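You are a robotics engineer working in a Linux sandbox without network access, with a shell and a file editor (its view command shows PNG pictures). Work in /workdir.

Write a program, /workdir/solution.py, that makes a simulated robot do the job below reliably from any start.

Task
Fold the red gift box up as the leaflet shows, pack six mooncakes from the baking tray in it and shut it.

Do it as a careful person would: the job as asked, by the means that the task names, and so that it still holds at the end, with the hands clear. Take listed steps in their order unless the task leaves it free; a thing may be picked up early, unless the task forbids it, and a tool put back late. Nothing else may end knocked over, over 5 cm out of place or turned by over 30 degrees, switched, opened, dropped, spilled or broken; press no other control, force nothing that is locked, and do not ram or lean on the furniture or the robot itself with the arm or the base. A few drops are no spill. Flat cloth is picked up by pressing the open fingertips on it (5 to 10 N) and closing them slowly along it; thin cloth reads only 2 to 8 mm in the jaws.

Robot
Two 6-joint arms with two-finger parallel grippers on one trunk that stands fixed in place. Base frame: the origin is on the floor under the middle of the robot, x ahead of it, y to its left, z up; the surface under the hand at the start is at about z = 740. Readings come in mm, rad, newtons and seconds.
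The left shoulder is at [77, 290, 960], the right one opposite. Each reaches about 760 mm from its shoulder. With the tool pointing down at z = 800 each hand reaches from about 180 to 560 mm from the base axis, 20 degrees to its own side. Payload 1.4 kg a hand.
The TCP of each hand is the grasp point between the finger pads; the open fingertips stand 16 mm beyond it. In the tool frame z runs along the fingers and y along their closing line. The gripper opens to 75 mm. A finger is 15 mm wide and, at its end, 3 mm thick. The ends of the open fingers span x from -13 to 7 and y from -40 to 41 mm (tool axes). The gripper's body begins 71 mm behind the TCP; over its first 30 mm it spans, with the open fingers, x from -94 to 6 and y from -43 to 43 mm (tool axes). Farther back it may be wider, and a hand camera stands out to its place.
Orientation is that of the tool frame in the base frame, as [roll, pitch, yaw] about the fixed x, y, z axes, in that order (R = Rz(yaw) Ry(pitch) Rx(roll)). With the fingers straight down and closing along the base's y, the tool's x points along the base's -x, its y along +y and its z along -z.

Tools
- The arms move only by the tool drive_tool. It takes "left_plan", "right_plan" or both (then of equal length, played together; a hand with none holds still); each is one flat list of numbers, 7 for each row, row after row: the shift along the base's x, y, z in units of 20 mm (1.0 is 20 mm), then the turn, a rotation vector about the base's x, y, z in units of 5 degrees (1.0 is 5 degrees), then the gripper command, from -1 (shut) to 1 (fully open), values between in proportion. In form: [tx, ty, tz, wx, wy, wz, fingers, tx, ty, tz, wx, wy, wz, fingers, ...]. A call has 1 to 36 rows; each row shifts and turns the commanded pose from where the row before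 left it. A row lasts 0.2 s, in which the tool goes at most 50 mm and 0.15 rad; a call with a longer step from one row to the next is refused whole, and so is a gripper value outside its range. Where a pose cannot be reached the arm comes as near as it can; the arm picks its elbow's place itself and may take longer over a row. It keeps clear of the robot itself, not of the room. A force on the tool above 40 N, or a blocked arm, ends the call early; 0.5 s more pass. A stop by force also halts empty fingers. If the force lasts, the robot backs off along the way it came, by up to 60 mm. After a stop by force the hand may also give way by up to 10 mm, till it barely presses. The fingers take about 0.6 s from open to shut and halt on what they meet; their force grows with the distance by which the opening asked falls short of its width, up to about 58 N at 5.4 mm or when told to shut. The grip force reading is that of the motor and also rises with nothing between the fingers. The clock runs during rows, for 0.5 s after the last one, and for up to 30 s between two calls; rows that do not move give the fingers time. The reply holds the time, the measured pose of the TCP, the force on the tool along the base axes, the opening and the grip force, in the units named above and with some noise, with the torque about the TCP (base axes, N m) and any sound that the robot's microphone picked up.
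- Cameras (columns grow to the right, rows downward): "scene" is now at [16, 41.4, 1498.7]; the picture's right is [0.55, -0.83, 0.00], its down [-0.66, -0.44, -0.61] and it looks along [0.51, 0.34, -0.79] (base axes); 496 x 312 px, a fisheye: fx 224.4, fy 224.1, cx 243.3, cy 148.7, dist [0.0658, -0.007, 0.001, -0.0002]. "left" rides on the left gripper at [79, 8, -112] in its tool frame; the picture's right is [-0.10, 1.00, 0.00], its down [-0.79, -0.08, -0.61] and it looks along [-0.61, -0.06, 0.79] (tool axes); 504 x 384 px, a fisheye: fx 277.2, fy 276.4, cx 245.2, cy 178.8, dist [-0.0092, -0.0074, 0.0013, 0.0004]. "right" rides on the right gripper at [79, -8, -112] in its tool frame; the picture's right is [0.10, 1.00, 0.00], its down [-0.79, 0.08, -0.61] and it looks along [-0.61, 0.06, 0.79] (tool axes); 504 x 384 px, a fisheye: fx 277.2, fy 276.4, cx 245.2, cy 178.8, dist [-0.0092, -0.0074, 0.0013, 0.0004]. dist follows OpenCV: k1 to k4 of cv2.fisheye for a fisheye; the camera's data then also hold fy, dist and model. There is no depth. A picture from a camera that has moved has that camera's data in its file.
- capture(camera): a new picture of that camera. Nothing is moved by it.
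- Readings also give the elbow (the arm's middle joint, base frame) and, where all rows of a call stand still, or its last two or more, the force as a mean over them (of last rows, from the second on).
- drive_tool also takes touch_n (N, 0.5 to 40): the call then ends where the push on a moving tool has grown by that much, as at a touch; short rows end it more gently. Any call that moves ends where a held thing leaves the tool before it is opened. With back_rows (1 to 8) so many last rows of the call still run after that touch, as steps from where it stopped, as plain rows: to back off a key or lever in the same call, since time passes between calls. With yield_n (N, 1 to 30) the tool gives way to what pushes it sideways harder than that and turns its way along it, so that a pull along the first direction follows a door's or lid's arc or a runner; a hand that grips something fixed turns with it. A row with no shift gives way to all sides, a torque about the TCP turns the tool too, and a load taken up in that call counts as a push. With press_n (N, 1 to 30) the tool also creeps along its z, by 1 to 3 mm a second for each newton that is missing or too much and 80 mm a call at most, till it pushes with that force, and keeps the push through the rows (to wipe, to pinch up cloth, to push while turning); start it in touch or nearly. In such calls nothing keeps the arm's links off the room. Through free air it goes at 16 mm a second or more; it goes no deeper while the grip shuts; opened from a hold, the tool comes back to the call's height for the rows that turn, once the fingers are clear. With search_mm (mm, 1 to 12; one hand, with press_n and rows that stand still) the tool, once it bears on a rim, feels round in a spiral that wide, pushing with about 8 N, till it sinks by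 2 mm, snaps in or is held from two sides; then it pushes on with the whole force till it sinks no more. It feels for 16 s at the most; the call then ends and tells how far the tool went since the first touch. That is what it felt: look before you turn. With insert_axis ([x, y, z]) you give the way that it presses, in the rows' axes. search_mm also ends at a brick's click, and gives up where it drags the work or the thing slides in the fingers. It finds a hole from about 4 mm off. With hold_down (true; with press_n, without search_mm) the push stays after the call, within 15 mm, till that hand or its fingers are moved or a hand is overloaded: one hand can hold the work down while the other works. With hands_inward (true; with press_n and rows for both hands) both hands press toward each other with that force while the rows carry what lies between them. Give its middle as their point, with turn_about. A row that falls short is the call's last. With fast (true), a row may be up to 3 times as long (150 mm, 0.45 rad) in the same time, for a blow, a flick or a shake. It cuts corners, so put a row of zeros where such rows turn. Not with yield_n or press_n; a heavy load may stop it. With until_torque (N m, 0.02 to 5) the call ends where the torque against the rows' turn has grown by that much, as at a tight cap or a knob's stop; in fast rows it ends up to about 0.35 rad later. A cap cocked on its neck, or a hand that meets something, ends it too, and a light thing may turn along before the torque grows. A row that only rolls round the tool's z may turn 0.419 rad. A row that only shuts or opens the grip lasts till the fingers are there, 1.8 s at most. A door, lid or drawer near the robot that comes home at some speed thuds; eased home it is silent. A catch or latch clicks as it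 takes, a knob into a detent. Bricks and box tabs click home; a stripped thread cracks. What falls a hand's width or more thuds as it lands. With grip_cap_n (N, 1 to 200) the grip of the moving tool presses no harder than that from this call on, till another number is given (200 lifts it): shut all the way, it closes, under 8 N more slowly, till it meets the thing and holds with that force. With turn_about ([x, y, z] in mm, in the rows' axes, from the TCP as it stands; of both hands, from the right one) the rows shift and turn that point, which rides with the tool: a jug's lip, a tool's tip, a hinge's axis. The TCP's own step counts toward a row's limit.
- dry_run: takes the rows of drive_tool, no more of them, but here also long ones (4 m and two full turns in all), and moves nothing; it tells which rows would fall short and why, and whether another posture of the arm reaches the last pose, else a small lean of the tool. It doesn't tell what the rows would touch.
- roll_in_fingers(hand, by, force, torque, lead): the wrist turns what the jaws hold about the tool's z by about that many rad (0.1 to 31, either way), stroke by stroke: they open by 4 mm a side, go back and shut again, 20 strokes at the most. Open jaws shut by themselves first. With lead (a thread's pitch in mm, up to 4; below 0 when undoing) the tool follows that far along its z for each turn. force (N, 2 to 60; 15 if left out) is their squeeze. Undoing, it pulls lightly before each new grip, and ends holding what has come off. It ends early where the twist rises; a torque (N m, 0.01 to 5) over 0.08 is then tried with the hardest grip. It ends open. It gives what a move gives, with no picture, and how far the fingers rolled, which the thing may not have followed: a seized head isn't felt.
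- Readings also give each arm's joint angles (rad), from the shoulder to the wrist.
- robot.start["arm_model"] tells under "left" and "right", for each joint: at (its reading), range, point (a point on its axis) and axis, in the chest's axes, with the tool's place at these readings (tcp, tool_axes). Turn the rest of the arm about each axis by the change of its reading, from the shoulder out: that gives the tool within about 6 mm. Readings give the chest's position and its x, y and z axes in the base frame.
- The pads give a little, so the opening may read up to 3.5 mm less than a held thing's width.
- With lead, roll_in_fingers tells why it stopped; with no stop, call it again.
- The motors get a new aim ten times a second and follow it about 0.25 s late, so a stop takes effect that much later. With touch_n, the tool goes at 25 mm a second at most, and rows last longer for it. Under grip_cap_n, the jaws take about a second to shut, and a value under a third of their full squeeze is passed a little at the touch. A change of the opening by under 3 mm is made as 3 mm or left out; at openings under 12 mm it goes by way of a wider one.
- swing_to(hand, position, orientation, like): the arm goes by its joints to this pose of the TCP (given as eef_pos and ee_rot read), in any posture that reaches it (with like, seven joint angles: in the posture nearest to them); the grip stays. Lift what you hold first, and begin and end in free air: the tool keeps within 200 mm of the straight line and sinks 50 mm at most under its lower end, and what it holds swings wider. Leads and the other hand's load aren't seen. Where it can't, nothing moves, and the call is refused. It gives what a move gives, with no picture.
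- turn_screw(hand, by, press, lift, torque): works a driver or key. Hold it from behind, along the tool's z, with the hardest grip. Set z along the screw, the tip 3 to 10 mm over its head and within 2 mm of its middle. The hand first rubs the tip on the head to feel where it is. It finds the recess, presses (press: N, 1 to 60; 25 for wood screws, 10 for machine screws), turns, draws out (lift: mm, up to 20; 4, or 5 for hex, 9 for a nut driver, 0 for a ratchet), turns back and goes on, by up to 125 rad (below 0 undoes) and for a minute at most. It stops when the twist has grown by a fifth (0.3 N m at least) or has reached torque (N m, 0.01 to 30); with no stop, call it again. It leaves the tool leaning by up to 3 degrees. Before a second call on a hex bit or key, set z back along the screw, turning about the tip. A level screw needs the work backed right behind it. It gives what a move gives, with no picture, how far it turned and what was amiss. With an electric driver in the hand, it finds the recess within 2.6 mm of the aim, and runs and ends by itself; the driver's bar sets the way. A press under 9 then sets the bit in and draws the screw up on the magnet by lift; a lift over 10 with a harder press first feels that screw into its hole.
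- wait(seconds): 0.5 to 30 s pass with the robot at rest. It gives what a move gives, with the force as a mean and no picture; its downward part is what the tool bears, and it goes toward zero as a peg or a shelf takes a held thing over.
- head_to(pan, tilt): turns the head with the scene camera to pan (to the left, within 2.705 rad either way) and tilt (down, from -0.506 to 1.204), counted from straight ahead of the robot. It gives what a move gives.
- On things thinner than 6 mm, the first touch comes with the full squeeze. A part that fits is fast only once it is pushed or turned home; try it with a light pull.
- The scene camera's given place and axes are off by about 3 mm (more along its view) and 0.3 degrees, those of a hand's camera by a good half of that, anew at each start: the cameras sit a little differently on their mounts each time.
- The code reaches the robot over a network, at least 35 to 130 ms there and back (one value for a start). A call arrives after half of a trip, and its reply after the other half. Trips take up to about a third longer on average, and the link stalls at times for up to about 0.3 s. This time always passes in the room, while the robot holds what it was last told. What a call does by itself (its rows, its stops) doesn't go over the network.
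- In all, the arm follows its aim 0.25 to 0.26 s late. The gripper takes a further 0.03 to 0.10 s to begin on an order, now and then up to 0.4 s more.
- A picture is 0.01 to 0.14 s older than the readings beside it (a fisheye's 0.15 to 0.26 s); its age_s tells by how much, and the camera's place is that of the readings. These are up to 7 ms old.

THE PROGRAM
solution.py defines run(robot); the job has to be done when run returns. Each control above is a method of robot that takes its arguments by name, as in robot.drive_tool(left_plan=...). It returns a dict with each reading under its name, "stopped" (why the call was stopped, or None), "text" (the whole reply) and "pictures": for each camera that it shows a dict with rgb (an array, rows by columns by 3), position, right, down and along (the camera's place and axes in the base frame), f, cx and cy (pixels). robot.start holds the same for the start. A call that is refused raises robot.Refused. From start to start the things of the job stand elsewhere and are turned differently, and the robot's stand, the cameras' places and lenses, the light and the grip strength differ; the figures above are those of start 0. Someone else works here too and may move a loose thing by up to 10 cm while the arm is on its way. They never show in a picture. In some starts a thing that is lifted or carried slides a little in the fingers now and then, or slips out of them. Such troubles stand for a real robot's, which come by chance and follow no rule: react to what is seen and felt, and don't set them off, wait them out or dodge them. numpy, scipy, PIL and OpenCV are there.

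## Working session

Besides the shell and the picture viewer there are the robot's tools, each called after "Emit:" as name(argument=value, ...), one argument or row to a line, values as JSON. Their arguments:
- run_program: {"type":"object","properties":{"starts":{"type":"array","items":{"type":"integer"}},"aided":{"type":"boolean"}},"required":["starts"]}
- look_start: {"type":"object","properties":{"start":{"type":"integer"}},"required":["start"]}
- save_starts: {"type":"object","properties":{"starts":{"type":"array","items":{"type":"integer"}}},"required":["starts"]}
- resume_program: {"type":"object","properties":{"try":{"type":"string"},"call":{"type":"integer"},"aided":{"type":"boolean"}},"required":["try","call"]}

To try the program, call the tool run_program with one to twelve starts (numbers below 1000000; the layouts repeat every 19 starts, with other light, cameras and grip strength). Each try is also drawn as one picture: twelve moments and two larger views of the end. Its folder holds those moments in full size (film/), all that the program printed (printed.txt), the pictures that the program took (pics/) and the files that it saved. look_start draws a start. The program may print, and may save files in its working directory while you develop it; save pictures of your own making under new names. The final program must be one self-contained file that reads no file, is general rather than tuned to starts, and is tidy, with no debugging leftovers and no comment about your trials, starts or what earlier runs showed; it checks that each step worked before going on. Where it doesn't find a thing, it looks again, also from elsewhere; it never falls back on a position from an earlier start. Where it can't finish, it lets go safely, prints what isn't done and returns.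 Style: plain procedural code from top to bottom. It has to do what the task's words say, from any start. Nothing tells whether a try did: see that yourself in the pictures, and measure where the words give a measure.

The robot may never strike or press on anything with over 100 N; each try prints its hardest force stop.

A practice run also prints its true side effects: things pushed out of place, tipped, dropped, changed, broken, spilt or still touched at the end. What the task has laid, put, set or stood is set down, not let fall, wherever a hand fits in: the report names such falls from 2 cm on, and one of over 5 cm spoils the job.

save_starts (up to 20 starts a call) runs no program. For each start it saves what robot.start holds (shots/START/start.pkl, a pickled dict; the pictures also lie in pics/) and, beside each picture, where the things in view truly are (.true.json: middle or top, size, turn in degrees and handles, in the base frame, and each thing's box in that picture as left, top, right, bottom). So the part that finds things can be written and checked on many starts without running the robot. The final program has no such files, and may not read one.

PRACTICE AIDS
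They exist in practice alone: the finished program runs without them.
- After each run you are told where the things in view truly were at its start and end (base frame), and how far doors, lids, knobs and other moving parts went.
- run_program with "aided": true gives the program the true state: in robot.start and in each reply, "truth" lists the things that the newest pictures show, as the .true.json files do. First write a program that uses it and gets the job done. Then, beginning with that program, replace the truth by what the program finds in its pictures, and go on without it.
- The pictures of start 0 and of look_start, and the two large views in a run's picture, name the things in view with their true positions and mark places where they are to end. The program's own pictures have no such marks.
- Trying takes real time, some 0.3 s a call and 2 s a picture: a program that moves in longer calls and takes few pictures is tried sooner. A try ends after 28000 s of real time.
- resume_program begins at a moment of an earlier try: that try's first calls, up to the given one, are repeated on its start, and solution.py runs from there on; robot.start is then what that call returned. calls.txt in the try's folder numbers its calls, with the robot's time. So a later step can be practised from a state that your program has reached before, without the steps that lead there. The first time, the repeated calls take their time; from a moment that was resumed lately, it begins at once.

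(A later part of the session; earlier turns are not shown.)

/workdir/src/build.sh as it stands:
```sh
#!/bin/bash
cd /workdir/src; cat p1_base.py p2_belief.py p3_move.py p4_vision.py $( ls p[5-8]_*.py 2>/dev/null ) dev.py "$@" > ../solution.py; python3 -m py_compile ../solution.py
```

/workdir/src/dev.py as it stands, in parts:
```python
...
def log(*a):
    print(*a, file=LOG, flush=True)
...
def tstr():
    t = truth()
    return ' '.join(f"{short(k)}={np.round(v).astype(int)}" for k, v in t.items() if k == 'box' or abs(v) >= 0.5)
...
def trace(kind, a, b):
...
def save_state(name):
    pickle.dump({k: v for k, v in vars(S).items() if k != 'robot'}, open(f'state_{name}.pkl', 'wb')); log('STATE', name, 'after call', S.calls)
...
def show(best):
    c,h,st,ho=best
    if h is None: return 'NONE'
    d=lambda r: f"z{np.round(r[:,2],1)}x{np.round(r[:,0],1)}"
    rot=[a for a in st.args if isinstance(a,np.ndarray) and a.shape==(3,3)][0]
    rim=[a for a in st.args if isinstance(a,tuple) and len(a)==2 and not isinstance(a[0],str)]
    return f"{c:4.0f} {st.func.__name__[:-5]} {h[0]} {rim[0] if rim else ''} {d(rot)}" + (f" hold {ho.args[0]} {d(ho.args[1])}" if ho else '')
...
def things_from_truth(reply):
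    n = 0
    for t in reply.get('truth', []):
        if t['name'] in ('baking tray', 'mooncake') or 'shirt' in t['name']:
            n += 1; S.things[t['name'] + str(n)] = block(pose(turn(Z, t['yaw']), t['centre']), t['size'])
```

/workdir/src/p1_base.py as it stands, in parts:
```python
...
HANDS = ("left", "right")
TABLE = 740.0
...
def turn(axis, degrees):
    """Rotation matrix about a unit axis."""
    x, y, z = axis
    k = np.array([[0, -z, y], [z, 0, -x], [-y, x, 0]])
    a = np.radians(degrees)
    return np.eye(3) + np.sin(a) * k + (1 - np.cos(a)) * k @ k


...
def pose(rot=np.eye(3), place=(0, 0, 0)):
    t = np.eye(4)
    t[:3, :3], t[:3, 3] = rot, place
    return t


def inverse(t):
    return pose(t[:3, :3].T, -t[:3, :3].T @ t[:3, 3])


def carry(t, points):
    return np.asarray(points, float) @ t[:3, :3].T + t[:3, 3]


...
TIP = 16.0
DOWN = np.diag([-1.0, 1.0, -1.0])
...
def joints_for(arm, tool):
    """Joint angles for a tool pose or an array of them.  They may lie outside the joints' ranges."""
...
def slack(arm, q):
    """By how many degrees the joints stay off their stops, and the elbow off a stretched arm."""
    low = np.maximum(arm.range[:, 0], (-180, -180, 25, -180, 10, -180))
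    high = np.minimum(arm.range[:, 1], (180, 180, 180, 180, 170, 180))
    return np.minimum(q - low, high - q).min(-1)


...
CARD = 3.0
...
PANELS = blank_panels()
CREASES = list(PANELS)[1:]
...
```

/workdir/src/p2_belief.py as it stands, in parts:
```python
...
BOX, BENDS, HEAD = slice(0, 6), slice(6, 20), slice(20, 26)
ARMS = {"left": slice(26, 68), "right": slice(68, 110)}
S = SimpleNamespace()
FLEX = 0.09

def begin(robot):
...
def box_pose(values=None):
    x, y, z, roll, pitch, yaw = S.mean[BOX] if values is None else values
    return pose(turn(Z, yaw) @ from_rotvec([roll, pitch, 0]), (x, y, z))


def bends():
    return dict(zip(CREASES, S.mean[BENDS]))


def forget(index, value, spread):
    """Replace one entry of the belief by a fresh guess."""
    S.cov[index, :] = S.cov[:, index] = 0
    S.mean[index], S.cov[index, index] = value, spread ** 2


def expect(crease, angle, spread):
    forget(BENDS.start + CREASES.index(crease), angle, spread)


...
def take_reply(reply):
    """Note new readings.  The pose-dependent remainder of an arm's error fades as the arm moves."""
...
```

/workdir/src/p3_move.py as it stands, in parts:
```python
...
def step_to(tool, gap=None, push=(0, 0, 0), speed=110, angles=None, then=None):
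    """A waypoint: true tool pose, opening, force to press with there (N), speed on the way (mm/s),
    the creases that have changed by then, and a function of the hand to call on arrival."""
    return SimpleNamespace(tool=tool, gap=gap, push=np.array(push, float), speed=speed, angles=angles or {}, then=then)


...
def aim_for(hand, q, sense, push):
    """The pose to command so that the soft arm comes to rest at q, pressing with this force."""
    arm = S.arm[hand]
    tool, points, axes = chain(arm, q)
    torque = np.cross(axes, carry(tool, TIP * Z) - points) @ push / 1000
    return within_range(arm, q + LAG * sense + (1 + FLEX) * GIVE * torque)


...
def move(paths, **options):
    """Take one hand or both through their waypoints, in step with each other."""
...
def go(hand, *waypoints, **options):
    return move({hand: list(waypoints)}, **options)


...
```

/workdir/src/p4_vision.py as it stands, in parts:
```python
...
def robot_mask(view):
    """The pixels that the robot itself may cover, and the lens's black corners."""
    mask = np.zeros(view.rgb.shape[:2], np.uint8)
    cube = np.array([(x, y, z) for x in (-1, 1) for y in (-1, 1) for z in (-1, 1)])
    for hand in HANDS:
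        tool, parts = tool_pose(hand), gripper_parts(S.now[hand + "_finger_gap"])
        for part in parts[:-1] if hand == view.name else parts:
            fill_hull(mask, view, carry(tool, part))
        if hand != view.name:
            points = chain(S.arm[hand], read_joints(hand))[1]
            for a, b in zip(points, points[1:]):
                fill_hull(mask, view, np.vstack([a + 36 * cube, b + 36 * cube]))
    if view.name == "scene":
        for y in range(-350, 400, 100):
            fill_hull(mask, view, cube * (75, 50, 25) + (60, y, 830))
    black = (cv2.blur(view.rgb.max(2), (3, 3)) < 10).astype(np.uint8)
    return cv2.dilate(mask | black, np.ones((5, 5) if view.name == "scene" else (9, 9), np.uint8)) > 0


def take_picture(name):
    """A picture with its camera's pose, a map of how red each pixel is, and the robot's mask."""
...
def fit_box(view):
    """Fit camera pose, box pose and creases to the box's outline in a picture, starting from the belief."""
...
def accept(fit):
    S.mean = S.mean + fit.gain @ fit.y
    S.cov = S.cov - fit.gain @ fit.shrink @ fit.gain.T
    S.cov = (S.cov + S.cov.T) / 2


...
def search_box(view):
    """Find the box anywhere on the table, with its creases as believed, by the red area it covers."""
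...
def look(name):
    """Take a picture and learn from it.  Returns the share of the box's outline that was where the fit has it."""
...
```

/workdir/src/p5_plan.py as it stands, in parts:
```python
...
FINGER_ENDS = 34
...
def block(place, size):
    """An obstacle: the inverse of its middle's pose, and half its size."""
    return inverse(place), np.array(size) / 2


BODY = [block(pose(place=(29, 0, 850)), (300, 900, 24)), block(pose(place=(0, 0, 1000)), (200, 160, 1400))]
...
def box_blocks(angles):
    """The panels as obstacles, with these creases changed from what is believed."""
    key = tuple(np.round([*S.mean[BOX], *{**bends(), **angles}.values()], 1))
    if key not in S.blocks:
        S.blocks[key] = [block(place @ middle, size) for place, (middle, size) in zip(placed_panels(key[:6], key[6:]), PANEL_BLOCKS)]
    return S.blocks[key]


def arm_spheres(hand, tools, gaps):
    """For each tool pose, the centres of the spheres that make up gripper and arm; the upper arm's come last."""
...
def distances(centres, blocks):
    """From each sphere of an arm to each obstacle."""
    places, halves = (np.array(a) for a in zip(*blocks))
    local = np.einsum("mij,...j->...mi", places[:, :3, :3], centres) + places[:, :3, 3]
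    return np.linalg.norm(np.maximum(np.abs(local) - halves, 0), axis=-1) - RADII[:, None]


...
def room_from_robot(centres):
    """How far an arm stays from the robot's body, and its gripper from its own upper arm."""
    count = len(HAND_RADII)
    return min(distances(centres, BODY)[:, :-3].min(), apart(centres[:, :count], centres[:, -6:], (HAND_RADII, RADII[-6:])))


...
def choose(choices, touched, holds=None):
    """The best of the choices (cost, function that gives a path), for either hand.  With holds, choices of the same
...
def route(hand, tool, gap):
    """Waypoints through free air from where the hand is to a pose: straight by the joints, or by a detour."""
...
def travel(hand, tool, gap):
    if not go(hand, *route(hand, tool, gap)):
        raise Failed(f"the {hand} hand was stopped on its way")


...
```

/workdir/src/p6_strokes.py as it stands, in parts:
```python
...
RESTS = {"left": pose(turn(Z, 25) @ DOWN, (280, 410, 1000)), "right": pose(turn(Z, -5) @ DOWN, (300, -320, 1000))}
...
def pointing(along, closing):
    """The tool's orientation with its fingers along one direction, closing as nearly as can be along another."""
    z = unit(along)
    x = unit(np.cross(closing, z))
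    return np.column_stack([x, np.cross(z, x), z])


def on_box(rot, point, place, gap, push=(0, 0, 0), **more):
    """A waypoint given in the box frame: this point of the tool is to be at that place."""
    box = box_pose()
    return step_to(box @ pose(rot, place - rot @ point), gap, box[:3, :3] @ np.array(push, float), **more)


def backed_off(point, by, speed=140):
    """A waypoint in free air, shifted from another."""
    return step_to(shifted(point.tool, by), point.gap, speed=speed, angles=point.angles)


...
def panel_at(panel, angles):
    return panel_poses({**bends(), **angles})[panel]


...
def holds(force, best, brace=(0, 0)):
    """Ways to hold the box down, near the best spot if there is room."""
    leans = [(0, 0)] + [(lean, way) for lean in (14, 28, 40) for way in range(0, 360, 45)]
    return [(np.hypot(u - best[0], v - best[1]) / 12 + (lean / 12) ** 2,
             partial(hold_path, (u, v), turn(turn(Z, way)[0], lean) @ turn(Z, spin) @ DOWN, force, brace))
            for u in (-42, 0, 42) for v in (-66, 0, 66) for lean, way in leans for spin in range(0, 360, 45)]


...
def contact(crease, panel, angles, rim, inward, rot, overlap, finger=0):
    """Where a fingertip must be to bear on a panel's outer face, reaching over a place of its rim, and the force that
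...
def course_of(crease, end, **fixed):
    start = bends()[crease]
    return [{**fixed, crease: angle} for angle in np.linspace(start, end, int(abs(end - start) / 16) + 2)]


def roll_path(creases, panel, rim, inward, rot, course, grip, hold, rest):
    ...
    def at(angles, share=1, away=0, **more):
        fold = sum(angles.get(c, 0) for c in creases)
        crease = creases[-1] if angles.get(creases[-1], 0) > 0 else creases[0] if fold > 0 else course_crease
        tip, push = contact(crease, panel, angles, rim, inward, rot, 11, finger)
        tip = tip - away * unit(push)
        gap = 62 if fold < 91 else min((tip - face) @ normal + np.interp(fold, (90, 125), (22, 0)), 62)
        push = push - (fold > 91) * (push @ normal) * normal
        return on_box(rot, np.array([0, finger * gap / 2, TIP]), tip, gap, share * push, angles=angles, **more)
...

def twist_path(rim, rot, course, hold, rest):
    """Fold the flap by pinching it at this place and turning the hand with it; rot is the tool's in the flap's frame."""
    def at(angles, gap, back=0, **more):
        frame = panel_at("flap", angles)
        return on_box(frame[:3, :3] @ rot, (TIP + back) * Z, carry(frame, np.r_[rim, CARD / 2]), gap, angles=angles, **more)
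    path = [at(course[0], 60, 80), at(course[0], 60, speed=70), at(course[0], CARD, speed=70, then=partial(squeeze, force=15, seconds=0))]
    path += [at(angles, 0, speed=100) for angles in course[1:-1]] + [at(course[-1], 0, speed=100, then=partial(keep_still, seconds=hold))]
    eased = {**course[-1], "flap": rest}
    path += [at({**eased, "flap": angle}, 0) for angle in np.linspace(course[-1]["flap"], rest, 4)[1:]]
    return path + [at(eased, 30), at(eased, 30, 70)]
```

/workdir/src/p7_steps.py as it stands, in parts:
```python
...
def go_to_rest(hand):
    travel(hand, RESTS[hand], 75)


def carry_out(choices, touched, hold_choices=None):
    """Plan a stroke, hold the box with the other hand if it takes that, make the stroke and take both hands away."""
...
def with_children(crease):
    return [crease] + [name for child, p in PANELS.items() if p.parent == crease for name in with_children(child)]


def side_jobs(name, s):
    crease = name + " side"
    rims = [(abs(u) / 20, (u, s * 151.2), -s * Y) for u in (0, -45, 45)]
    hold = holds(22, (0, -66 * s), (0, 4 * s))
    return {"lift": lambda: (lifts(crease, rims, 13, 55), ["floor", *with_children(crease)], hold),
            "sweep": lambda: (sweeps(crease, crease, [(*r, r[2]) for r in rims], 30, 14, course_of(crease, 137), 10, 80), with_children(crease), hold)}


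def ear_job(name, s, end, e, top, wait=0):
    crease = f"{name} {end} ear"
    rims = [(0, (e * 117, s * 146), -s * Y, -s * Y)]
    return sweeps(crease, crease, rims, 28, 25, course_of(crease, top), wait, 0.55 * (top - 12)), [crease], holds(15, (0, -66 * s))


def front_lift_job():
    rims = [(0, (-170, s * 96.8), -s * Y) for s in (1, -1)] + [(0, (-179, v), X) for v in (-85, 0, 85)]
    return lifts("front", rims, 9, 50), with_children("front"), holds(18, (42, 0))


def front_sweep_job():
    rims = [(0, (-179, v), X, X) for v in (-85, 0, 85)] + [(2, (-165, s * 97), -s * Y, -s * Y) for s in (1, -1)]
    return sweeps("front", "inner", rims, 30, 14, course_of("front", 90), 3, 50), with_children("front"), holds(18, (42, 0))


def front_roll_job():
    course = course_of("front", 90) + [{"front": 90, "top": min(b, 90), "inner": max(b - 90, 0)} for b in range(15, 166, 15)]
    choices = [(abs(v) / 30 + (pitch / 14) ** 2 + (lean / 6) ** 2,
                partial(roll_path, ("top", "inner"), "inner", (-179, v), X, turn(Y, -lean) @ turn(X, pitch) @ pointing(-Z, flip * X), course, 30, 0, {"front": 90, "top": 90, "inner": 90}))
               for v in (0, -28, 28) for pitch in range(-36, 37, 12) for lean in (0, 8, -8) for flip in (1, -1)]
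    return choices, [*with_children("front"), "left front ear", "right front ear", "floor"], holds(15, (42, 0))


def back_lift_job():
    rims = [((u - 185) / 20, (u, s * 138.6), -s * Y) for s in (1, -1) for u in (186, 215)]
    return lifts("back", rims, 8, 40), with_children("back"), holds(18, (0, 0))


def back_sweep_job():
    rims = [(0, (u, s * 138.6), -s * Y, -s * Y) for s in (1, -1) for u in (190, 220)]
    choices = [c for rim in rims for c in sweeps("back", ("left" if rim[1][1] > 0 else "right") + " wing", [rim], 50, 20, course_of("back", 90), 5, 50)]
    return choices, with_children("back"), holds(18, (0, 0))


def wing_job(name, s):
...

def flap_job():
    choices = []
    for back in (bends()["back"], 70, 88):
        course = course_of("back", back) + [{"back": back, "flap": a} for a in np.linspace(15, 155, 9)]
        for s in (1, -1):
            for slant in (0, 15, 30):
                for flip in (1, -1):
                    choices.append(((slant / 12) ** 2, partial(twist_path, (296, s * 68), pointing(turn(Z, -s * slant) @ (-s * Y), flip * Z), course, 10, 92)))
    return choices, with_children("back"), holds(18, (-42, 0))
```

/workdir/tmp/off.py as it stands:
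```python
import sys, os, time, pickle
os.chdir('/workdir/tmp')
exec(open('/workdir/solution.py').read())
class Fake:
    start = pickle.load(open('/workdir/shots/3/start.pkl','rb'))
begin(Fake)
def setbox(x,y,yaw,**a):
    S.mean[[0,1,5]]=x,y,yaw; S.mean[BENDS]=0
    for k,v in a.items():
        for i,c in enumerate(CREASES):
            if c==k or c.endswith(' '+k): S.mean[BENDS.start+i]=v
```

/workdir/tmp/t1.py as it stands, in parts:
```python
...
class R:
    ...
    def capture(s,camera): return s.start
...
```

```bash
cat >> /workdir/tmp/off.py <<'E'
from collections import Counter
def why(hand, path, touched):
    arm=S.arm[hand]; q=joints_for(arm,np.array([p.tool for p in path]))
    low = np.maximum(arm.range[:, 0], (-180, -180, 25, -180, 10, -180)); high = np.minimum(arm.range[:, 1], (180, 180, 180, 180, 170, 180))
    m=np.stack([q-low,high-q])
    if m.min()<5:
        i=np.unravel_index(m.argmin(),m.shape); return f"J{i[2]+1}{'-+'[i[0]]}", m.min()-5
    names=["table",*PANELS,*S.things]; worst=(99,)
    for k,p in enumerate(path):
        c=arm_spheres(hand,p.tool[None],p.gap)
        blocks=[block(pose(place=(0, 0, TABLE - 500)), (4000, 4000, 1000)), *box_blocks(p.angles), *S.things.values()]
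        g=distances(c,blocks)[0]; near=[n in touched for n in names]; g[:FINGER_ENDS,near]=np.inf; g[:50,near]+=8
        i=np.unravel_index(g.argmin(),g.shape); part='tip' if i[0]<34 else 'fing' if i[0]<50 else 'body' if i[0]<71 else 'cam' if i[0]<74 else 'link'
        worst=min(worst,(g.min(),f'{names[i[1]]}/{part}@{k}'))
        a=aim_for(hand,q[k],0,p.push); ca=arm_spheres(hand,a[None],p.gap)
        worst=min(worst,(distances(c,BODY)[:,:-3].min()-5,f'plate@{k}'),(distances(ca,BODY)[:,:-3].min()-8,f'plateaim@{k}'),(room_from_robot(c)-4.9,'self'),(room_from_robot(ca)-7.9,'selfaim'))
        if slack(arm,joints_for(arm,a))<1.5: return 'aimslack',0
    return ('ok ' if worst[0]>=2 else '')+worst[1], worst[0]
def WHY(job):
    S.blocks={}
    for h in HANDS:
        c=Counter(); best={}
        for cost,st in job[0]:
            r,v=why(h,st(),('table',*job[1])); c[r]+=1; best[r]=max(best.get(r,-999),v)
        print('     ',h,[(k,n,round(best[k])) for k,n in c.most_common(9)])
def T(name,job,w=False):
    t=time.time(); c,touched,h=job; b=choose(c,('table',*touched),h); print('  ',name,show(b),round(time.time()-t,1))
    if w: WHY(job)
    return b
E
cat > /workdir/tmp/t2.py <<'E'
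exec(open('/workdir/tmp/off.py').read())
print(S.arm['left'].range.T, S.arm['left'].base)
for p in [(405,160,5)]:
    print(p)
    setbox(*p,side=80); T('be',ear_job('left',1,'back',1,165),1)
    setbox(*p,side=80,ear=80); T('fl',front_lift_job(),1)
    setbox(*p,side=85,ear=88,front=50); T('fr',front_roll_job(),1)
    A=dict(side=90,ear=88,front=90,top=90,inner=90)
    setbox(*p,**A,back=50); T('flap',flap_job(),1)
    setbox(*p,**A,back=50,flap=92);  T('wr',wing_job('right',-1),1)
E
python3 /workdir/tmp/t2.py
```

```text
[[-148.  -88.    2.  -88.    2. -118.]
 [ 173.  118.  175.   88.  178.  118.]] [ 60.  300.1 960. ]
(405, 160, 5)
   be   15 sweep l (117, 146) z[ 0.  -0.5 -0.9]x[-1.  0.  0.] hold (0, -66) z[ 0.   0.2 -1. ]x[ 0.7 -0.7 -0.2] 0.7
      left [('J6+', 15, -12), ('J6-', 15, 0), ('ok left side/tip@14', 12, 7), ('J3-', 10, -25), ('J4+', 10, -22), ('left side/tip@14', 5, 1), ('left side/tip@13', 1, 0), ('left side/cam@4', 1, 1), ('left side/cam@10', 1, 1)]
      right [('J4+', 36, -199), ('J3-', 34, -109)]
   fl NONE 0.9
      left [('plateaim@3', 21, -1), ('J6+', 20, -5), ('J6-', 15, -2), ('plateaim@1', 9, 1), ('J3+', 6, 0), ('plateaim@2', 4, -33), ('plateaim@4', 3, -20), ('plateaim@5', 3, -9), ('plateaim@14', 3, 2)]
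      right [('J3-', 32, -3), ('J6+', 25, -27), ('plateaim@3', 9, -13), ('J6-', 8, -1), ('plateaim@14', 6, -16), ('J4+', 5, -4), ('plateaim@0', 1, -53), ('plateaim@6', 1, -36), ('plateaim@1', 1, -36)]
   fr NONE 2.3
      left [('plateaim@1', 64, -8), ('J6+', 52, -2), ('J4+', 7, -3), ('J3+', 3, -1)]
      right [('J3-', 63, -12), ('J6+', 43, -35), ('plateaim@1', 19, -10), ('plateaim@0', 1, -29)]
   flap NONE 0.2
      left [('J4+', 24, -89), ('J3-', 12, -94)]
      right [('J4+', 18, -419), ('J3-', 14, -37), ('J6-', 4, -40)]
   wr   23 roll r (180, -138.6) z[ 0.3  0.9 -0.3]x[-0.1 -0.3 -0.9] hold (-42, 66) z[ 0.  0. -1.]x[0. 1. 0.] 0.7
      left [('J3-', 61, -99), ('J4+', 9, -259)]
      right [('J3-', 45, -6), ('J6+', 11, -22), ('J6-', 3, -67), ('J4+', 3, -114), ('table/cam@1', 3, 1), ('J5-', 2, -1), ('J4-', 1, 0), ('ok table/cam@1', 1, 2), ('lid/fing@16', 1, 1)]
```

```bash
cd /workdir/src
python3 - <<'E'
s=open('p2_belief.py').read()
s=s.replace('''def expect(crease, angle, spread):
    forget(BENDS.start + CREASES.index(crease), angle, spread)
''','''def expect(name, value, spread):
    forget(SHAPE.index(name), value, spread)


def shape_with(changes):
    """The box's pose and creases as believed, but for these changes."""
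    return np.array([changes.get(name, value) for name, value in zip(SHAPE, S.mean)])
''')
s=s.replace('''S = SimpleNamespace()
''','''SHAPE = ["x", "y", "z", "roll", "pitch", "yaw", *CREASES]
S = SimpleNamespace()
''')
open('p2_belief.py','w').write(s)
s=open('p5_plan.py').read()
s=s.replace("key = tuple(np.round([*S.mean[BOX], *{**bends(), **angles}.values()], 1))","key = tuple(np.round(shape_with(angles), 1))")
open('p5_plan.py','w').write(s)
s=open('p6_strokes.py').read()
s=s.replace("gap = 62 if fold < 91 else min((tip - face) @ normal + np.interp(fold, (90, 125), (22, 0)), 62)",
 "gap = np.interp(fold, (15, 75), (14, 62)) if fold < 91 else min((tip - face) @ normal + np.interp(fold, (90, 125), (22, 0)), 62)")
s=s[:s.index('def twist_path')]
s+='''def twist_path(v, rot, leaning, top, rest):
    """Start the flap's fold: one finger hooks the lid upright, both pinch the flap and turn it while the lid leans back."""
    finger = np.sign(rot[0, 1])

    def hooking(angles, share=1, away=0):
        tip, push = contact("back", "flap", angles, (311, v), -X, rot, 22, finger)
        return on_box(rot, np.array([0, finger * 25, TIP]), tip + away * X, 50, share * push, speed=70, angles=angles)
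    upright = {"back": 88, "flap": 0}
    grasp = inverse(panel_at("flap", upright))[:3, :3] @ rot

    def pinching(angles, gap, back=0, **more):
        frame = panel_at("flap", angles)
        return on_box(frame[:3, :3] @ grasp, (TIP + back) * Z, carry(frame, (283, v, CARD / 2)), gap, angles=angles, **more)
    course = course_of("back", 88)
    first = hooking(course[0], 0, 18)
    path = [backed_off(first, 55 * Z), first] + [hooking(angles) for angles in course]
    path.append(pinching(upright, 12, speed=50, then=partial(squeeze, force=15, seconds=0)))
    path += [pinching({"back": 88 + t * (leaning - 88), "flap": t * top}, 0, speed=90) for t in np.linspace(0.15, 1, 7)]
    path[-1].then = partial(keep_still, seconds=4)
    eased = {"back": bends()["back"], "flap": rest}
    return path + [pinching(eased, 0, speed=90), pinching(eased, 44), pinching(eased, 44, 70)]


def shift_path(wall, spot, rot, target):
    """Slide the box to another pose (x, y, yaw), pinching a standing wall at this spot; rot is the tool's in the wall's frame."""
    grasp = panel_at(wall, {}) @ pose(rot, np.r_[spot, CARD / 2] - TIP * rot[:, 2])

    def at(share, gap, back=0, **more):
        changes = {name: S.mean[SHAPE.index(name)] * (1 - share) + share * value for name, value in zip(("x", "y", "yaw"), target)}
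        return step_to(box_pose(shape_with(changes)[BOX]) @ grasp @ pose(place=-back * Z), gap, angles=changes, **more)
    path = [at(0, 44, 90), at(0, 44, speed=70, then=partial(squeeze, force=15, seconds=0))]
    return path + [at(share, 0, speed=60) for share in (0.25, 0.5, 0.75, 1)] + [at(1, 44), at(1, 44, 80)]
'''
open('p6_strokes.py','w').write(s)
s=open('p7_steps.py').read()
s=s[:s.index('def flap_job')]
s+='''def flap_twist_job():
    choices = [(abs(v) / 40 + (pitch / 15) ** 2 + abs(leaning - 60) / 10,
                partial(twist_path, v, turn(X, pitch) @ pointing(-Z, flip * X), leaning, 105, 58))
               for v in (0, -55, 55) for pitch in range(-45, 46, 15) for flip in (1, -1) for leaning in (45, 60, 75)]
    return choices, with_children("back"), holds(15, (-42, 0))


def flap_roll_job():
    start = bends()["flap"]
    course = course_of("back", 90, flap=start) + [{"back": 90, "flap": a} for a in np.linspace(start, 165, 8)[1:]]
    choices = [(abs(v) / 40 + (pitch / 15) ** 2 + (lean / 7) ** 2,
                partial(roll_path, ("flap",), "flap", (311, v), -X, turn(Y, lean) @ turn(X, pitch) @ pointing(-Z, flip * X), course, 12, 10, {"back": 55, "flap": 100}))
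               for v in (0, -45, 45) for pitch in range(-45, 46, 15) for lean in (0, -8, -16) for flip in (1, -1)]
    return choices, with_children("back"), holds(15, (-42, 0))


def shift_job(target):
    locked = bends()["inner"] > 80
    walls = [("front", (-98, v), X) for v in (0, -60, 60)] if locked else [(n + " side", (u, s * 122), -s * Y) for n, s in (("left", 1), ("right", -1)) for u in (0, -40, 40) if bends()[n + " side"] > 50]
    choices = [((pitch / 18) ** 2, partial(shift_path, wall, spot, turn(Z, pitch) @ pointing(inward, flip * Z), target))
               for wall, spot, inward in walls for pitch in range(-45, 46, 15) for flip in (1, -1)]
    return choices, list(PANELS), None
'''
open('p7_steps.py','w').write(s)
E
./build.sh
cat > /workdir/tmp/t2.py <<'E'
exec(open('/workdir/tmp/off.py').read())
for p in [(438,181,18),(405,160,5)]:
    print(p)
    setbox(*p,side=80,ear=80); T('fl',front_lift_job())
    setbox(*p,side=80,ear=80,front=18); T('fs',front_sweep_job())
    setbox(*p,side=85,ear=88,front=50); T('fr',front_roll_job(),1)
A=dict(side=90,ear=88,front=90,top=90,inner=90)
for p in [(330,130,10),(330,60,10)]:
    print(p)
    setbox(438,181,18,**A); T('shift',shift_job(p))
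    setbox(*p,**A); T('bl',back_lift_job())
    setbox(*p,**A,back=15); T('bs',back_sweep_job())
    setbox(*p,**A,back=50); T('ft',flap_twist_job(),1)
    setbox(*p,**A,back=50,flap=55); T('fr',flap_roll_job())
    setbox(*p,**A,back=50,flap=92); T('wl',wing_job('left',1)); T('wr',wing_job('right',-1))
E
python3 /workdir/tmp/t2.py
```

```text
(438, 181, 18)
   fl    2 lift r (-179, -85) z[ 0.2  0.  -1. ]x[ 0. -1.  0.] hold (42, 0) z[ 0.  0. -1.]x[0. 1. 0.] 0.5
   fs    2 sweep r (-165, -97) z[ 0.   0.5 -0.9]x[-1.  0.  0.] hold (42, 0) z[ 0.  0. -1.]x[-1.  0.  0.] 0.4
   fr    9 roll r (-179, -28) z[ 0.1  0.4 -0.9]x[ 0.1 -0.9 -0.4] hold (42, 0) z[-0.2 -0.2 -1. ]x[-0.7  0.7 -0. ] 6.2
      left [('J6+', 63, -5), ('ok top/fing@16', 14, 19), ('J4+', 13, -2), ('ok front/fing@16', 10, 20), ('ok right front ear/fing@16', 7, 19), ('ok left front ear/fing@16', 4, 13), ('ok plateaim@1', 3, 15), ('ok inner/fing@16', 2, 14), ('left side/cam@17', 2, -1)]
      right [('J3-', 86, -2), ('J6+', 28, -9), ('ok right front ear/fing@16', 4, 16), ('ok plateaim@1', 3, 14), ('ok front/fing@16', 3, 14), ('right side/cam@16', 2, -1)]
(405, 160, 5)
   fl NONE 0.9
   fs   13 sweep r (-165, -97) z[-0.2  0.5 -0.8]x[-0.6 -0.7 -0.3] hold (42, 0) z[ 0.  0. -1.]x[-1.  0.  0.] 3.7
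   fr   13 roll r (-179, -28) z[ 0.   0.6 -0.8]x[ 0.  -0.8 -0.6] hold (42, 0) z[-0.2 -0.2 -1. ]x[-0.7  0.7 -0. ] 10.8
      left [('J6+', 50, -1), ('ok plateaim@1', 15, 17), ('plateaim@1', 13, 2), ('ok top/fing@16', 11, 19), ('J4+', 7, -3), ('ok right front ear/fing@16', 6, 18), ('top/body@16', 3, 1), ('ok front/fing@16', 3, 11), ('left side/body@17', 2, -2)]
      right [('J3-', 63, -17), ('J6+', 43, -32), ('plateaim@1', 9, -1), ('ok plateaim@1', 4, 8), ('ok right front ear/fing@16', 3, 13), ('plateaim@0', 1, -21), ('ok top/fing@16', 1, 11), ('right side/cam@16', 1, -1), ('right side/cam@17', 1, -2)]
(330, 130, 10)
   shift    0 shift l (-98, 0) z[1. 0. 0.]x[0. 1. 0.] 0.0
   bl    2 lift l (186, 138.6) z[ 0.2 -0.2 -1. ]x[-1.  -0.  -0.2] hold (0, 0) z[ 0.   0.2 -1. ]x[-1.  0.  0.] 0.1
   bs    1 sweep l (190, 138.6) z[ 0.  -0.8 -0.6]x[-1.  0.  0.] hold (0, 0) z[ 0.   0.2 -1. ]x[-0.  -1.  -0.2] 0.1
   ft NONE 0.7
      left [('J3-', 50, -17), ('J4+', 38, -4), ('J4-', 17, -16), ('J6+', 7, -7), ('ok flap/fing@12', 5, 11), ('ok flap/fing@11', 4, 11), ('flap/body@1', 2, -7), ('ok flap/fing@8', 1, 6), ('flap/cam@9', 1, -18)]
      right [('J3-', 123, -44), ('J4+', 3, -304)]
   fr   11 roll l (311, 45) z[ 0.1 -0.3 -1. ]x[-0.  -1.   0.3] hold (-42, 0) z[ 0.   0.2 -1. ]x[-0.  -1.  -0.2] 0.8
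   wl    2 roll l (180, 138.6) z[ 0.  -0.9 -0.5]x[ 0.  -0.5  0.9] hold (-42, -66) z[ 0.  0. -1.]x[-0. -1.  0.] 0.1
   wr    9 roll r (180, -138.6) z[ 0.   0.9 -0.5]x[ 0.  -0.5 -0.9] hold (-42, 66) z[ 0.  0. -1.]x[0. 1. 0.] 0.4
(330, 60, 10)
   shift    0 shift l (-98, 0) z[1. 0. 0.]x[0. 1. 0.] 0.0
   bl    1 lift l (186, 138.6) z[ 0.2 -0.2 -1. ]x[-1.  -0.  -0.2] hold (0, 0) z[ 0.  0. -1.]x[-1.  0.  0.] 0.1
   bs    0 sweep l (190, 138.6) z[ 0.  -0.8 -0.6]x[-1.  0.  0.] hold (0, 0) z[ 0.  0. -1.]x[-0. -1.  0.] 0.1
   ft NONE 0.7
      left [('J3-', 73, -2), ('J4+', 20, -2), ('J6+', 14, -1), ('J4-', 11, -12), ('ok flap/fing@11', 3, 11), ('ok flap/fing@12', 3, 11), ('J6-', 2, -62)]
      right [('J3-', 126, -35)]
   fr   11 roll l (311, 0) z[ 0.1 -0.5 -0.9]x[ 0.1  0.9 -0.5] hold (0, 0) z[ 0.2  0.2 -1. ]x[ 0.7 -0.7 -0. ] 0.9
   wl    0 roll l (180, 138.6) z[ 0.  -0.9 -0.5]x[ 0.  -0.5  0.9] hold (-42, -66) z[ 0.  0. -1.]x[-0. -1.  0.] 0.1
   wr    3 roll r (180, -138.6) z[ 0.   0.9 -0.5]x[0.  0.5 0.9] hold (-42, 66) z[ 0.  0. -1.]x[0. 1. 0.] 0.1
```

```bash
cd /workdir/src
cat > xc.py <<'E'
def hand_rot(hand, place, lean, spin=0, roll=0):
    d = np.asarray(place)[:2] - S.arm[hand].points[0][:2]
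    return turn(Z, np.degrees(np.arctan2(d[1], d[0]))) @ turn(Y, -lean) @ turn(X, roll) @ turn(Z, spin) @ DOWN
def calibrate(robot):
    begin(robot); things_from_truth(robot.start)
    move({h: [step_to(RESTS[h], 75, speed=200)] for h in HANDS})
    take_reply(robot.head_to(pan=0.35, tilt=1.1)); S.calls += 1
    view = take_picture('scene'); log('search', search_box(view), S.mean[BOX])
    fit = fit_box(view); trace('fit', fit, view); accept(fit)
    for hand, views in [('left', [(0, 0, 130, 5, 0, 0), (-30, 20, 80, 15, 45, 10), (0, 0, 60, 15, -35, -15)]), ('right', [(-30, -60, 130, 25, 0, 0), (-30, -50, 80, 35, -50, 10), (-30, -50, 60, 30, 30, -15)])]:
        for u, v, z, lean, spin, roll in views:
            p = carry(box_pose(), (u, v, z))
            travel(hand, pose(hand_rot(hand, p, lean, spin, roll), p), 75)
            look(hand)
        go_to_rest(hand)
    look('scene')
def peek(cam='scene'):
    S.last = S.robot.capture(camera=cam); S.calls += 1; log('peek', tstr())
def do(name, job):
    log('=====', name)
    carry_out(*job); save_state(name)
def guarded(f):
    def run(robot):
        import traceback
        try: f(robot)
        except Exception: log(traceback.format_exc()[-900:]); peek()
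    return run
E
cat > x8.py <<'E'
@guarded
def run(robot):
    calibrate(robot); save_state('cal')
    for name, s in (('left', 1), ('right', -1)):
        jobs = side_jobs(name, s)
        for _ in range(3):
            do(name + '_lift', jobs['lift']())
            if bends()[name + ' side'] > 6: break
        do(name + '_sweep', jobs['sweep']())
    for name, s in (('left', 1), ('right', -1)):
        do(name + '_fe', ear_job(name, s, 'front', -1, 150)); do(name + '_be', ear_job(name, s, 'back', 1, 160, 5))
    for _ in range(2):
        do('fl', front_lift_job())
        if bends()['front'] > 6: break
    do('fs', front_sweep_job())
    do('fr', front_roll_job())
E
python3 - <<'E'
s=open('p5_plan.py').read()
s=s.replace('''    if not go(hand, *route(hand, tool, gap)):''','''    if not go(hand, *route(hand, tool, gap), step_to(tool, gap)):''')
open('p5_plan.py','w').write(s)
s=open('p4_vision.py').read()
s=s.replace("cube * (75, 50, 25) + (60, y, 830)","cube * (90, 50, 14) + (89, y, 848)")
open('p4_vision.py','w').write(s)
E
./build.sh xc.py x8.py; cat ../last.sh
```

```text
#!/bin/bash
cd /workdir/runs; d=$(ls -d */ | tail -1); echo $d; cat ${d}log.txt ${d}printed.txt 2>/dev/null | sed 's/ gap \([0-9.]*\) \([0-9.]*\)/ g\1,\2/; s/box=\[\([^]]*\)\]/\1/; s/  */ /g' | cut -c1-${1:-230}
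```

Emit:
run_program(
  starts=[2],
  aided=true,
)

```text
start 2: the program ran to its end; ended at 0 s after 1 calls; force stops 0; side effects: none; picture: runs/034_start2/film.png
truly, at the start (base frame, mm): red gift box middle [438.0, 181.0, 741.0], turned -72.0 degrees; mooncake middle [402.0, -154.0, 756.0], turned 135.0 degrees; red gift box inside top [439.0, 182.0, 743.0], turned -72.0 degrees; mooncake middle [322.0, -145.0, 756.0], turned 101.0 degrees; mooncake middle [410.0, -74.0, 756.0], turned 118.0 degrees; mooncake middle [330.0, -66.0, 756.0], turned 84.0 degrees; mooncake middle [489.0, -82.0, 756.0], turned 152.0 degrees; mooncake middle [481.0, -162.0, 756.0], turned 169.0 degrees; baking tray middle [406.0, -114.0, 746.0], turned -96.0 degrees; red gift box inner wall middle [289.0, 133.0, 741.0], turned to -0.0 degrees (shut 90.0, open 0.0); red gift box wall top middle [315.0, 142.0, 741.0], turned to -0.0 degrees (shut 90.0, open 0.0); red gift box front wall middle [341.0, 150.0, 741.0], turned to -0.0 degrees (shut 90.0, open 0.0); red gift box right front ear middle [379.0, 30.0, 741.0], turned to -0.0 degrees (shut 90.0, open 0.0); red gift box left front ear middle [302.0, 270.0, 741.0], turned to -0.0 degrees (shut 90.0, open 0.0); red gift box right side middle [476.0, 61.0, 741.0], turned to 0.0 degrees (shut 90.0, open 0.0); yellow t-shirt middle [616.0, -312.0, 752.0], its own corners (two of the hem, then the upper outer ends) [[491.0, -241.0, 742.0], [504.0, -238.0, 752.0], [592.0, -322.0, 756.0], [597.0, -338.0, 745.0]], the middle of its top edge [518.0, -383.0, 749.0], 25% lying open
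truly, at the end (base frame, mm): red gift box middle [438.0, 181.0, 741.0], turned -72.0 degrees; mooncake middle [402.0, -154.0, 756.0], turned 135.0 degrees; red gift box inside top [439.0, 182.0, 743.0], turned -72.0 degrees; mooncake middle [322.0, -145.0, 756.0], turned 101.0 degrees; mooncake middle [410.0, -74.0, 756.0], turned 118.0 degrees; mooncake middle [330.0, -66.0, 756.0], turned 84.0 degrees; mooncake middle [489.0, -82.0, 756.0], turned 152.0 degrees; mooncake middle [481.0, -162.0, 756.0], turned 169.0 degrees; baking tray middle [406.0, -114.0, 746.0], turned -96.0 degrees; red gift box inner wall middle [289.0, 133.0, 741.0], turned to -0.0 degrees (shut 90.0, open 0.0); red gift box wall top middle [315.0, 142.0, 741.0], turned to -0.0 degrees (shut 90.0, open 0.0); red gift box front wall middle [341.0, 150.0, 741.0], turned to -0.0 degrees (shut 90.0, open 0.0); red gift box right front ear middle [379.0, 30.0, 741.0], turned to -0.0 degrees (shut 90.0, open 0.0); red gift box left front ear middle [302.0, 270.0, 741.0], turned to -0.0 degrees (shut 90.0, open 0.0); red gift box right side middle [476.0, 61.0, 741.0], turned to 0.0 degrees (shut 90.0, open 0.0); yellow t-shirt middle [616.0, -312.0, 752.0], its own corners (two of the hem, then the upper outer ends) [[491.0, -241.0, 742.0], [504.0, -238.0, 752.0], [592.0, -322.0, 756.0], [597.0, -338.0, 745.0]], the middle of its top edge [518.0, -383.0, 749.0], 25% lying open
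truly, parts that move: red gift box inner wall turns from 90 (shut) to 0 (open) degrees: -0 at the start, -0 to -0 on the way, -0 at the end; red gift box wall top turns from 90 (shut) to 0 (open) degrees: -0 at the start, -0 to -0 on the way, -0 at the end; red gift box front wall turns from 90 (shut) to 0 (open) degrees: -0 at the start, -0 to -0 on the way, -0 at the end; red gift box right front ear turns from 90 (shut) to 0 (open) degrees: -0 at the start, -0 to -0 on the way, -0 at the end; red gift box left front ear turns from 90 (shut) to 0 (open) degrees: -0 at the start, -0 to -0 on the way, -0 at the end; red gift box right side turns from 90 (shut) to 0 (open) degrees: 0 at the start, 0 to 0 on the way, 0 at the end
```

```bash
cd /workdir; d=$(ls -d runs/* | tail -1); grep -E "=====|PLAN|STATE|cheat|look scene|Error|Failed|stop|blocked|force" $d/log.txt | cut -c1-230 | tail -70
```

```text
KeyError: 'yaw'
```

```bash
cd /workdir/src; sed -i "s/ or 'shirt' in t\['name'\]//" dev.py; ./build.sh xc.py x8.py
cat > ../sum.sh <<'E'
#!/bin/bash
cd /workdir; d=${2:-$(ls -d runs/* | tail -1)}; echo $d; grep -E "PLAN|STATE|cheat|look scene|Error|Failed|stop|blocked|force|line " $d/log.txt | sed 's/box=\[\([^]]*\)\]/\1/; s/ cam \[[^]]*\]//; s/  */ /g; s/\[ /[/g; s/\. / /g' | cut -c1-230 | tail -${1:-70}
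E
chmod +x ../sum.sh
```

```text
(no output)
```

Emit:
run_program(
  starts=[2],
  aided=true,
)

```text
start 2: the program ran to its end; ended at 259 s after 100 calls; force stops 1, the hardest at 40 N; side effects: giftbox is still touched; picture: runs/035_start2/film.png
truly, at the start (base frame, mm): red gift box middle [438.0, 181.0, 741.0], turned -72.0 degrees; mooncake middle [402.0, -154.0, 756.0], turned 135.0 degrees; red gift box inside top [439.0, 182.0, 743.0], turned -72.0 degrees; mooncake middle [322.0, -145.0, 756.0], turned 101.0 degrees; mooncake middle [410.0, -74.0, 756.0], turned 118.0 degrees; mooncake middle [330.0, -66.0, 756.0], turned 84.0 degrees; mooncake middle [489.0, -82.0, 756.0], turned 152.0 degrees; mooncake middle [481.0, -162.0, 756.0], turned 169.0 degrees; baking tray middle [406.0, -114.0, 746.0], turned -96.0 degrees; red gift box inner wall middle [289.0, 133.0, 741.0], turned to -0.0 degrees (shut 90.0, open 0.0); red gift box wall top middle [315.0, 142.0, 741.0], turned to -0.0 degrees (shut 90.0, open 0.0); red gift box front wall middle [341.0, 150.0, 741.0], turned to -0.0 degrees (shut 90.0, open 0.0); red gift box right front ear middle [379.0, 30.0, 741.0], turned to -0.0 degrees (shut 90.0, open 0.0); red gift box left front ear middle [302.0, 270.0, 741.0], turned to -0.0 degrees (shut 90.0, open 0.0); red gift box right side middle [476.0, 61.0, 741.0], turned to 0.0 degrees (shut 90.0, open 0.0); yellow t-shirt middle [616.0, -312.0, 752.0], its own corners (two of the hem, then the upper outer ends) [[491.0, -241.0, 742.0], [504.0, -238.0, 752.0], [592.0, -322.0, 756.0], [597.0, -338.0, 745.0]], the middle of its top edge [518.0, -383.0, 749.0], 25% lying open
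truly, at the end (base frame, mm): red gift box middle [433.0, 188.0, 741.0], turned -71.0 degrees; mooncake middle [402.0, -154.0, 756.0], turned 135.0 degrees; red gift box inside top [434.0, 189.0, 743.0], turned -71.0 degrees; mooncake middle [322.0, -145.0, 756.0], turned 101.0 degrees; mooncake middle [410.0, -74.0, 756.0], turned 118.0 degrees; mooncake middle [330.0, -66.0, 756.0], turned 84.0 degrees; red gift box left front ear middle [302.0, 255.0, 766.0], turned to -0.5 degrees (shut 90.0, open 0.0); red gift box right side middle [473.0, 68.0, 742.0], turned to 0.5 degrees (shut 90.0, open 0.0); red gift box right front ear middle [376.0, 36.0, 742.0], turned to 0.0 degrees (shut 90.0, open 0.0); red gift box front wall middle [337.0, 155.0, 742.0], turned to 0.2 degrees (shut 90.0, open 0.0); red gift box wall top middle [310.0, 146.0, 742.0], turned to 0.0 degrees (shut 90.0, open 0.0); red gift box inner wall middle [284.0, 138.0, 742.0], turned to 1.4 degrees (shut 90.0, open 0.0); red gift box left side middle [399.0, 288.0, 766.0], turned to 81.2 degrees (shut 90.0, open 0.0); red gift box right back ear middle [568.0, 101.0, 742.0], turned to 1.2 degrees (shut 90.0, open 0.0); red gift box back wall middle [528.0, 221.0, 741.0], turned to 0.0 degrees (shut 90.0, open 0.0); red gift box left back ear middle [494.0, 320.0, 766.0], turned to -0.8 degrees (shut 90.0, open 0.0)
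truly, parts that move: red gift box inner wall turns from 90 (shut) to 0 (open) degrees: -0 at the start, -0 to 1.6 on the way, 1.4 at the end; red gift box wall top turns from 90 (shut) to 0 (open) degrees: -0 at the start, -0 to 1.4 on the way, 0 at the end; red gift box front wall turns from 90 (shut) to 0 (open) degrees: -0 at the start, -2.3 to 0.2 on the way, 0.2 at the end; red gift box right front ear turns from 90 (shut) to 0 (open) degrees: -0 at the start, -0 to -0 on the way, 0 at the end; red gift box left front ear turns from 90 (shut) to 0 (open) degrees: -0 at the start, -5.5 to 12 on the way, -0.5 at the end; red gift box right side turns from 90 (shut) to 0 (open) degrees: 0 at the start, 0 to 0.5 on the way, 0.5 at the end; red gift box left side turns from 90 (shut) to 0 (open) degrees: 0 at the start, 0 to 137.2 on the way, 81.2 at the end; red gift box left back ear turns from 90 (shut) to 0 (open) degrees: 0 at the start, -5.5 to 0 on the way, -0.8 at the end
```

```bash
/workdir/sum.sh
```

```text
runs/035_start2
#3 look scene n=277 ok=1.00 chi=1 box [436.7 188.9 17.9] | 438 181 741 18 0
#18 look scene n=277 ok=1.00 chi=0 box [434.7 186.5 18 ] | 438 181 741 18 0
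STATE cal after call 18
PLAN 2 lift l (0, 151.2) z[0 -0.2 -1 ]x[-1 0 0.] hold (0, -66) z[0.2 0.2 -1 ]x[0.7 -0.7 -0 ]
 cheat left side 22 9.7
#30 look scene n=277 ok=1.00 chi=1 box [433.7 187.3 17.9] ls=9 | 438 181 742 18 0 ls=10
STATE left_lift after call 30
PLAN 2 sweep l (0, 151.2) z[0 -0.5 -0.9]x[-1 0 0.] hold (0, -66) z[0.2 0.2 -1 ]x[0.7 -0.7 -0 ]
#43 look scene n=275 ok=1.00 chi=4 box [433.1 187.2 18 ] ls=83 | 438 181 742 18 0 lfe=-1 ls=81 lbe=-1
STATE left_sweep after call 43
PLAN 3 lift r (0, -151.2) z[0.3 0.1 -0.9]x[-0.9 0.1 -0.3] hold (0, 66) z[0.2 0 -1 ]x[-1 0 -0.2]
 cheat right side 22 0.1
#55 look scene n=273 ok=1.00 chi=1 box [431.3 192.2 17.7] ls=84 | 436 187 742 17 0 lfe=-1 ls=81 lbe=-1
STATE right_lift after call 55
PLAN 3 lift r (0, -151.2) z[0.3 0.1 -0.9]x[-0.9 0.1 -0.3] hold (0, 66) z[0.2 0 -1 ]x[-1 0 -0.2]
 cheat right side 22 0.0
#67 look scene n=277 ok=1.00 chi=1 box [430.8 193.6 17.6] ls=83 | 435 188 742 17 0 lfe=-1 ls=81 lbe=-1
STATE right_lift after call 67
PLAN 3 lift r (0, -151.2) z[0.3 0.1 -0.9]x[-0.9 0.1 -0.3] hold (0, 66) z[0.2 0 -1 ]x[-1 0 -0.2]
 cheat right side 22 0.5
#79 look scene n=271 ok=1.00 chi=1 box [427.7 201.7 17.4] ls=83 | 432 196 742 17 0 lfe=-1 ls=81 lbe=-1
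STATE right_lift after call 79
PLAN 1 sweep r (0, -151.2) z[0.2 0.5 -0.8]x[-1 0.1 -0.2] hold (0, 66) z[0 0 -1.]x[-1 0 0.]
 cheat right side 80 0.5
#92 look scene n=273 ok=1.00 chi=3 box [428 201.5 17.4] ls=83 | 432 196 742 17 0 lfe=-1 ls=81 lbe=-1
STATE right_sweep after call 92
PLAN 31 sweep l (-117, 146) z[-0.2 -0.5 -0.9]x[-0.6 0.7 -0.2] hold (-42, -66) z[0.2 0.2 -1 ]x[0.7 -0.7 -0 ]
#99 t=259 l tip [-131 76.5 45.1] e 0 F [-0.7 -1 0.9] gap 0.0 45.7 stopped in row 8 (right hand): the force on the tool passed its limit at 40 N (the readings are from after the stop); the commanded pose is now the measured one | 4
 cheat left front ear 76 -0.5
 File "solution.py", line 1325, in run
 File "solution.py", line 1338, in run
 File "solution.py", line 1321, in do
 File "solution.py", line 1151, in carry_out
 raise Failed("stopped")
<run_path>.Failed: stopped
```

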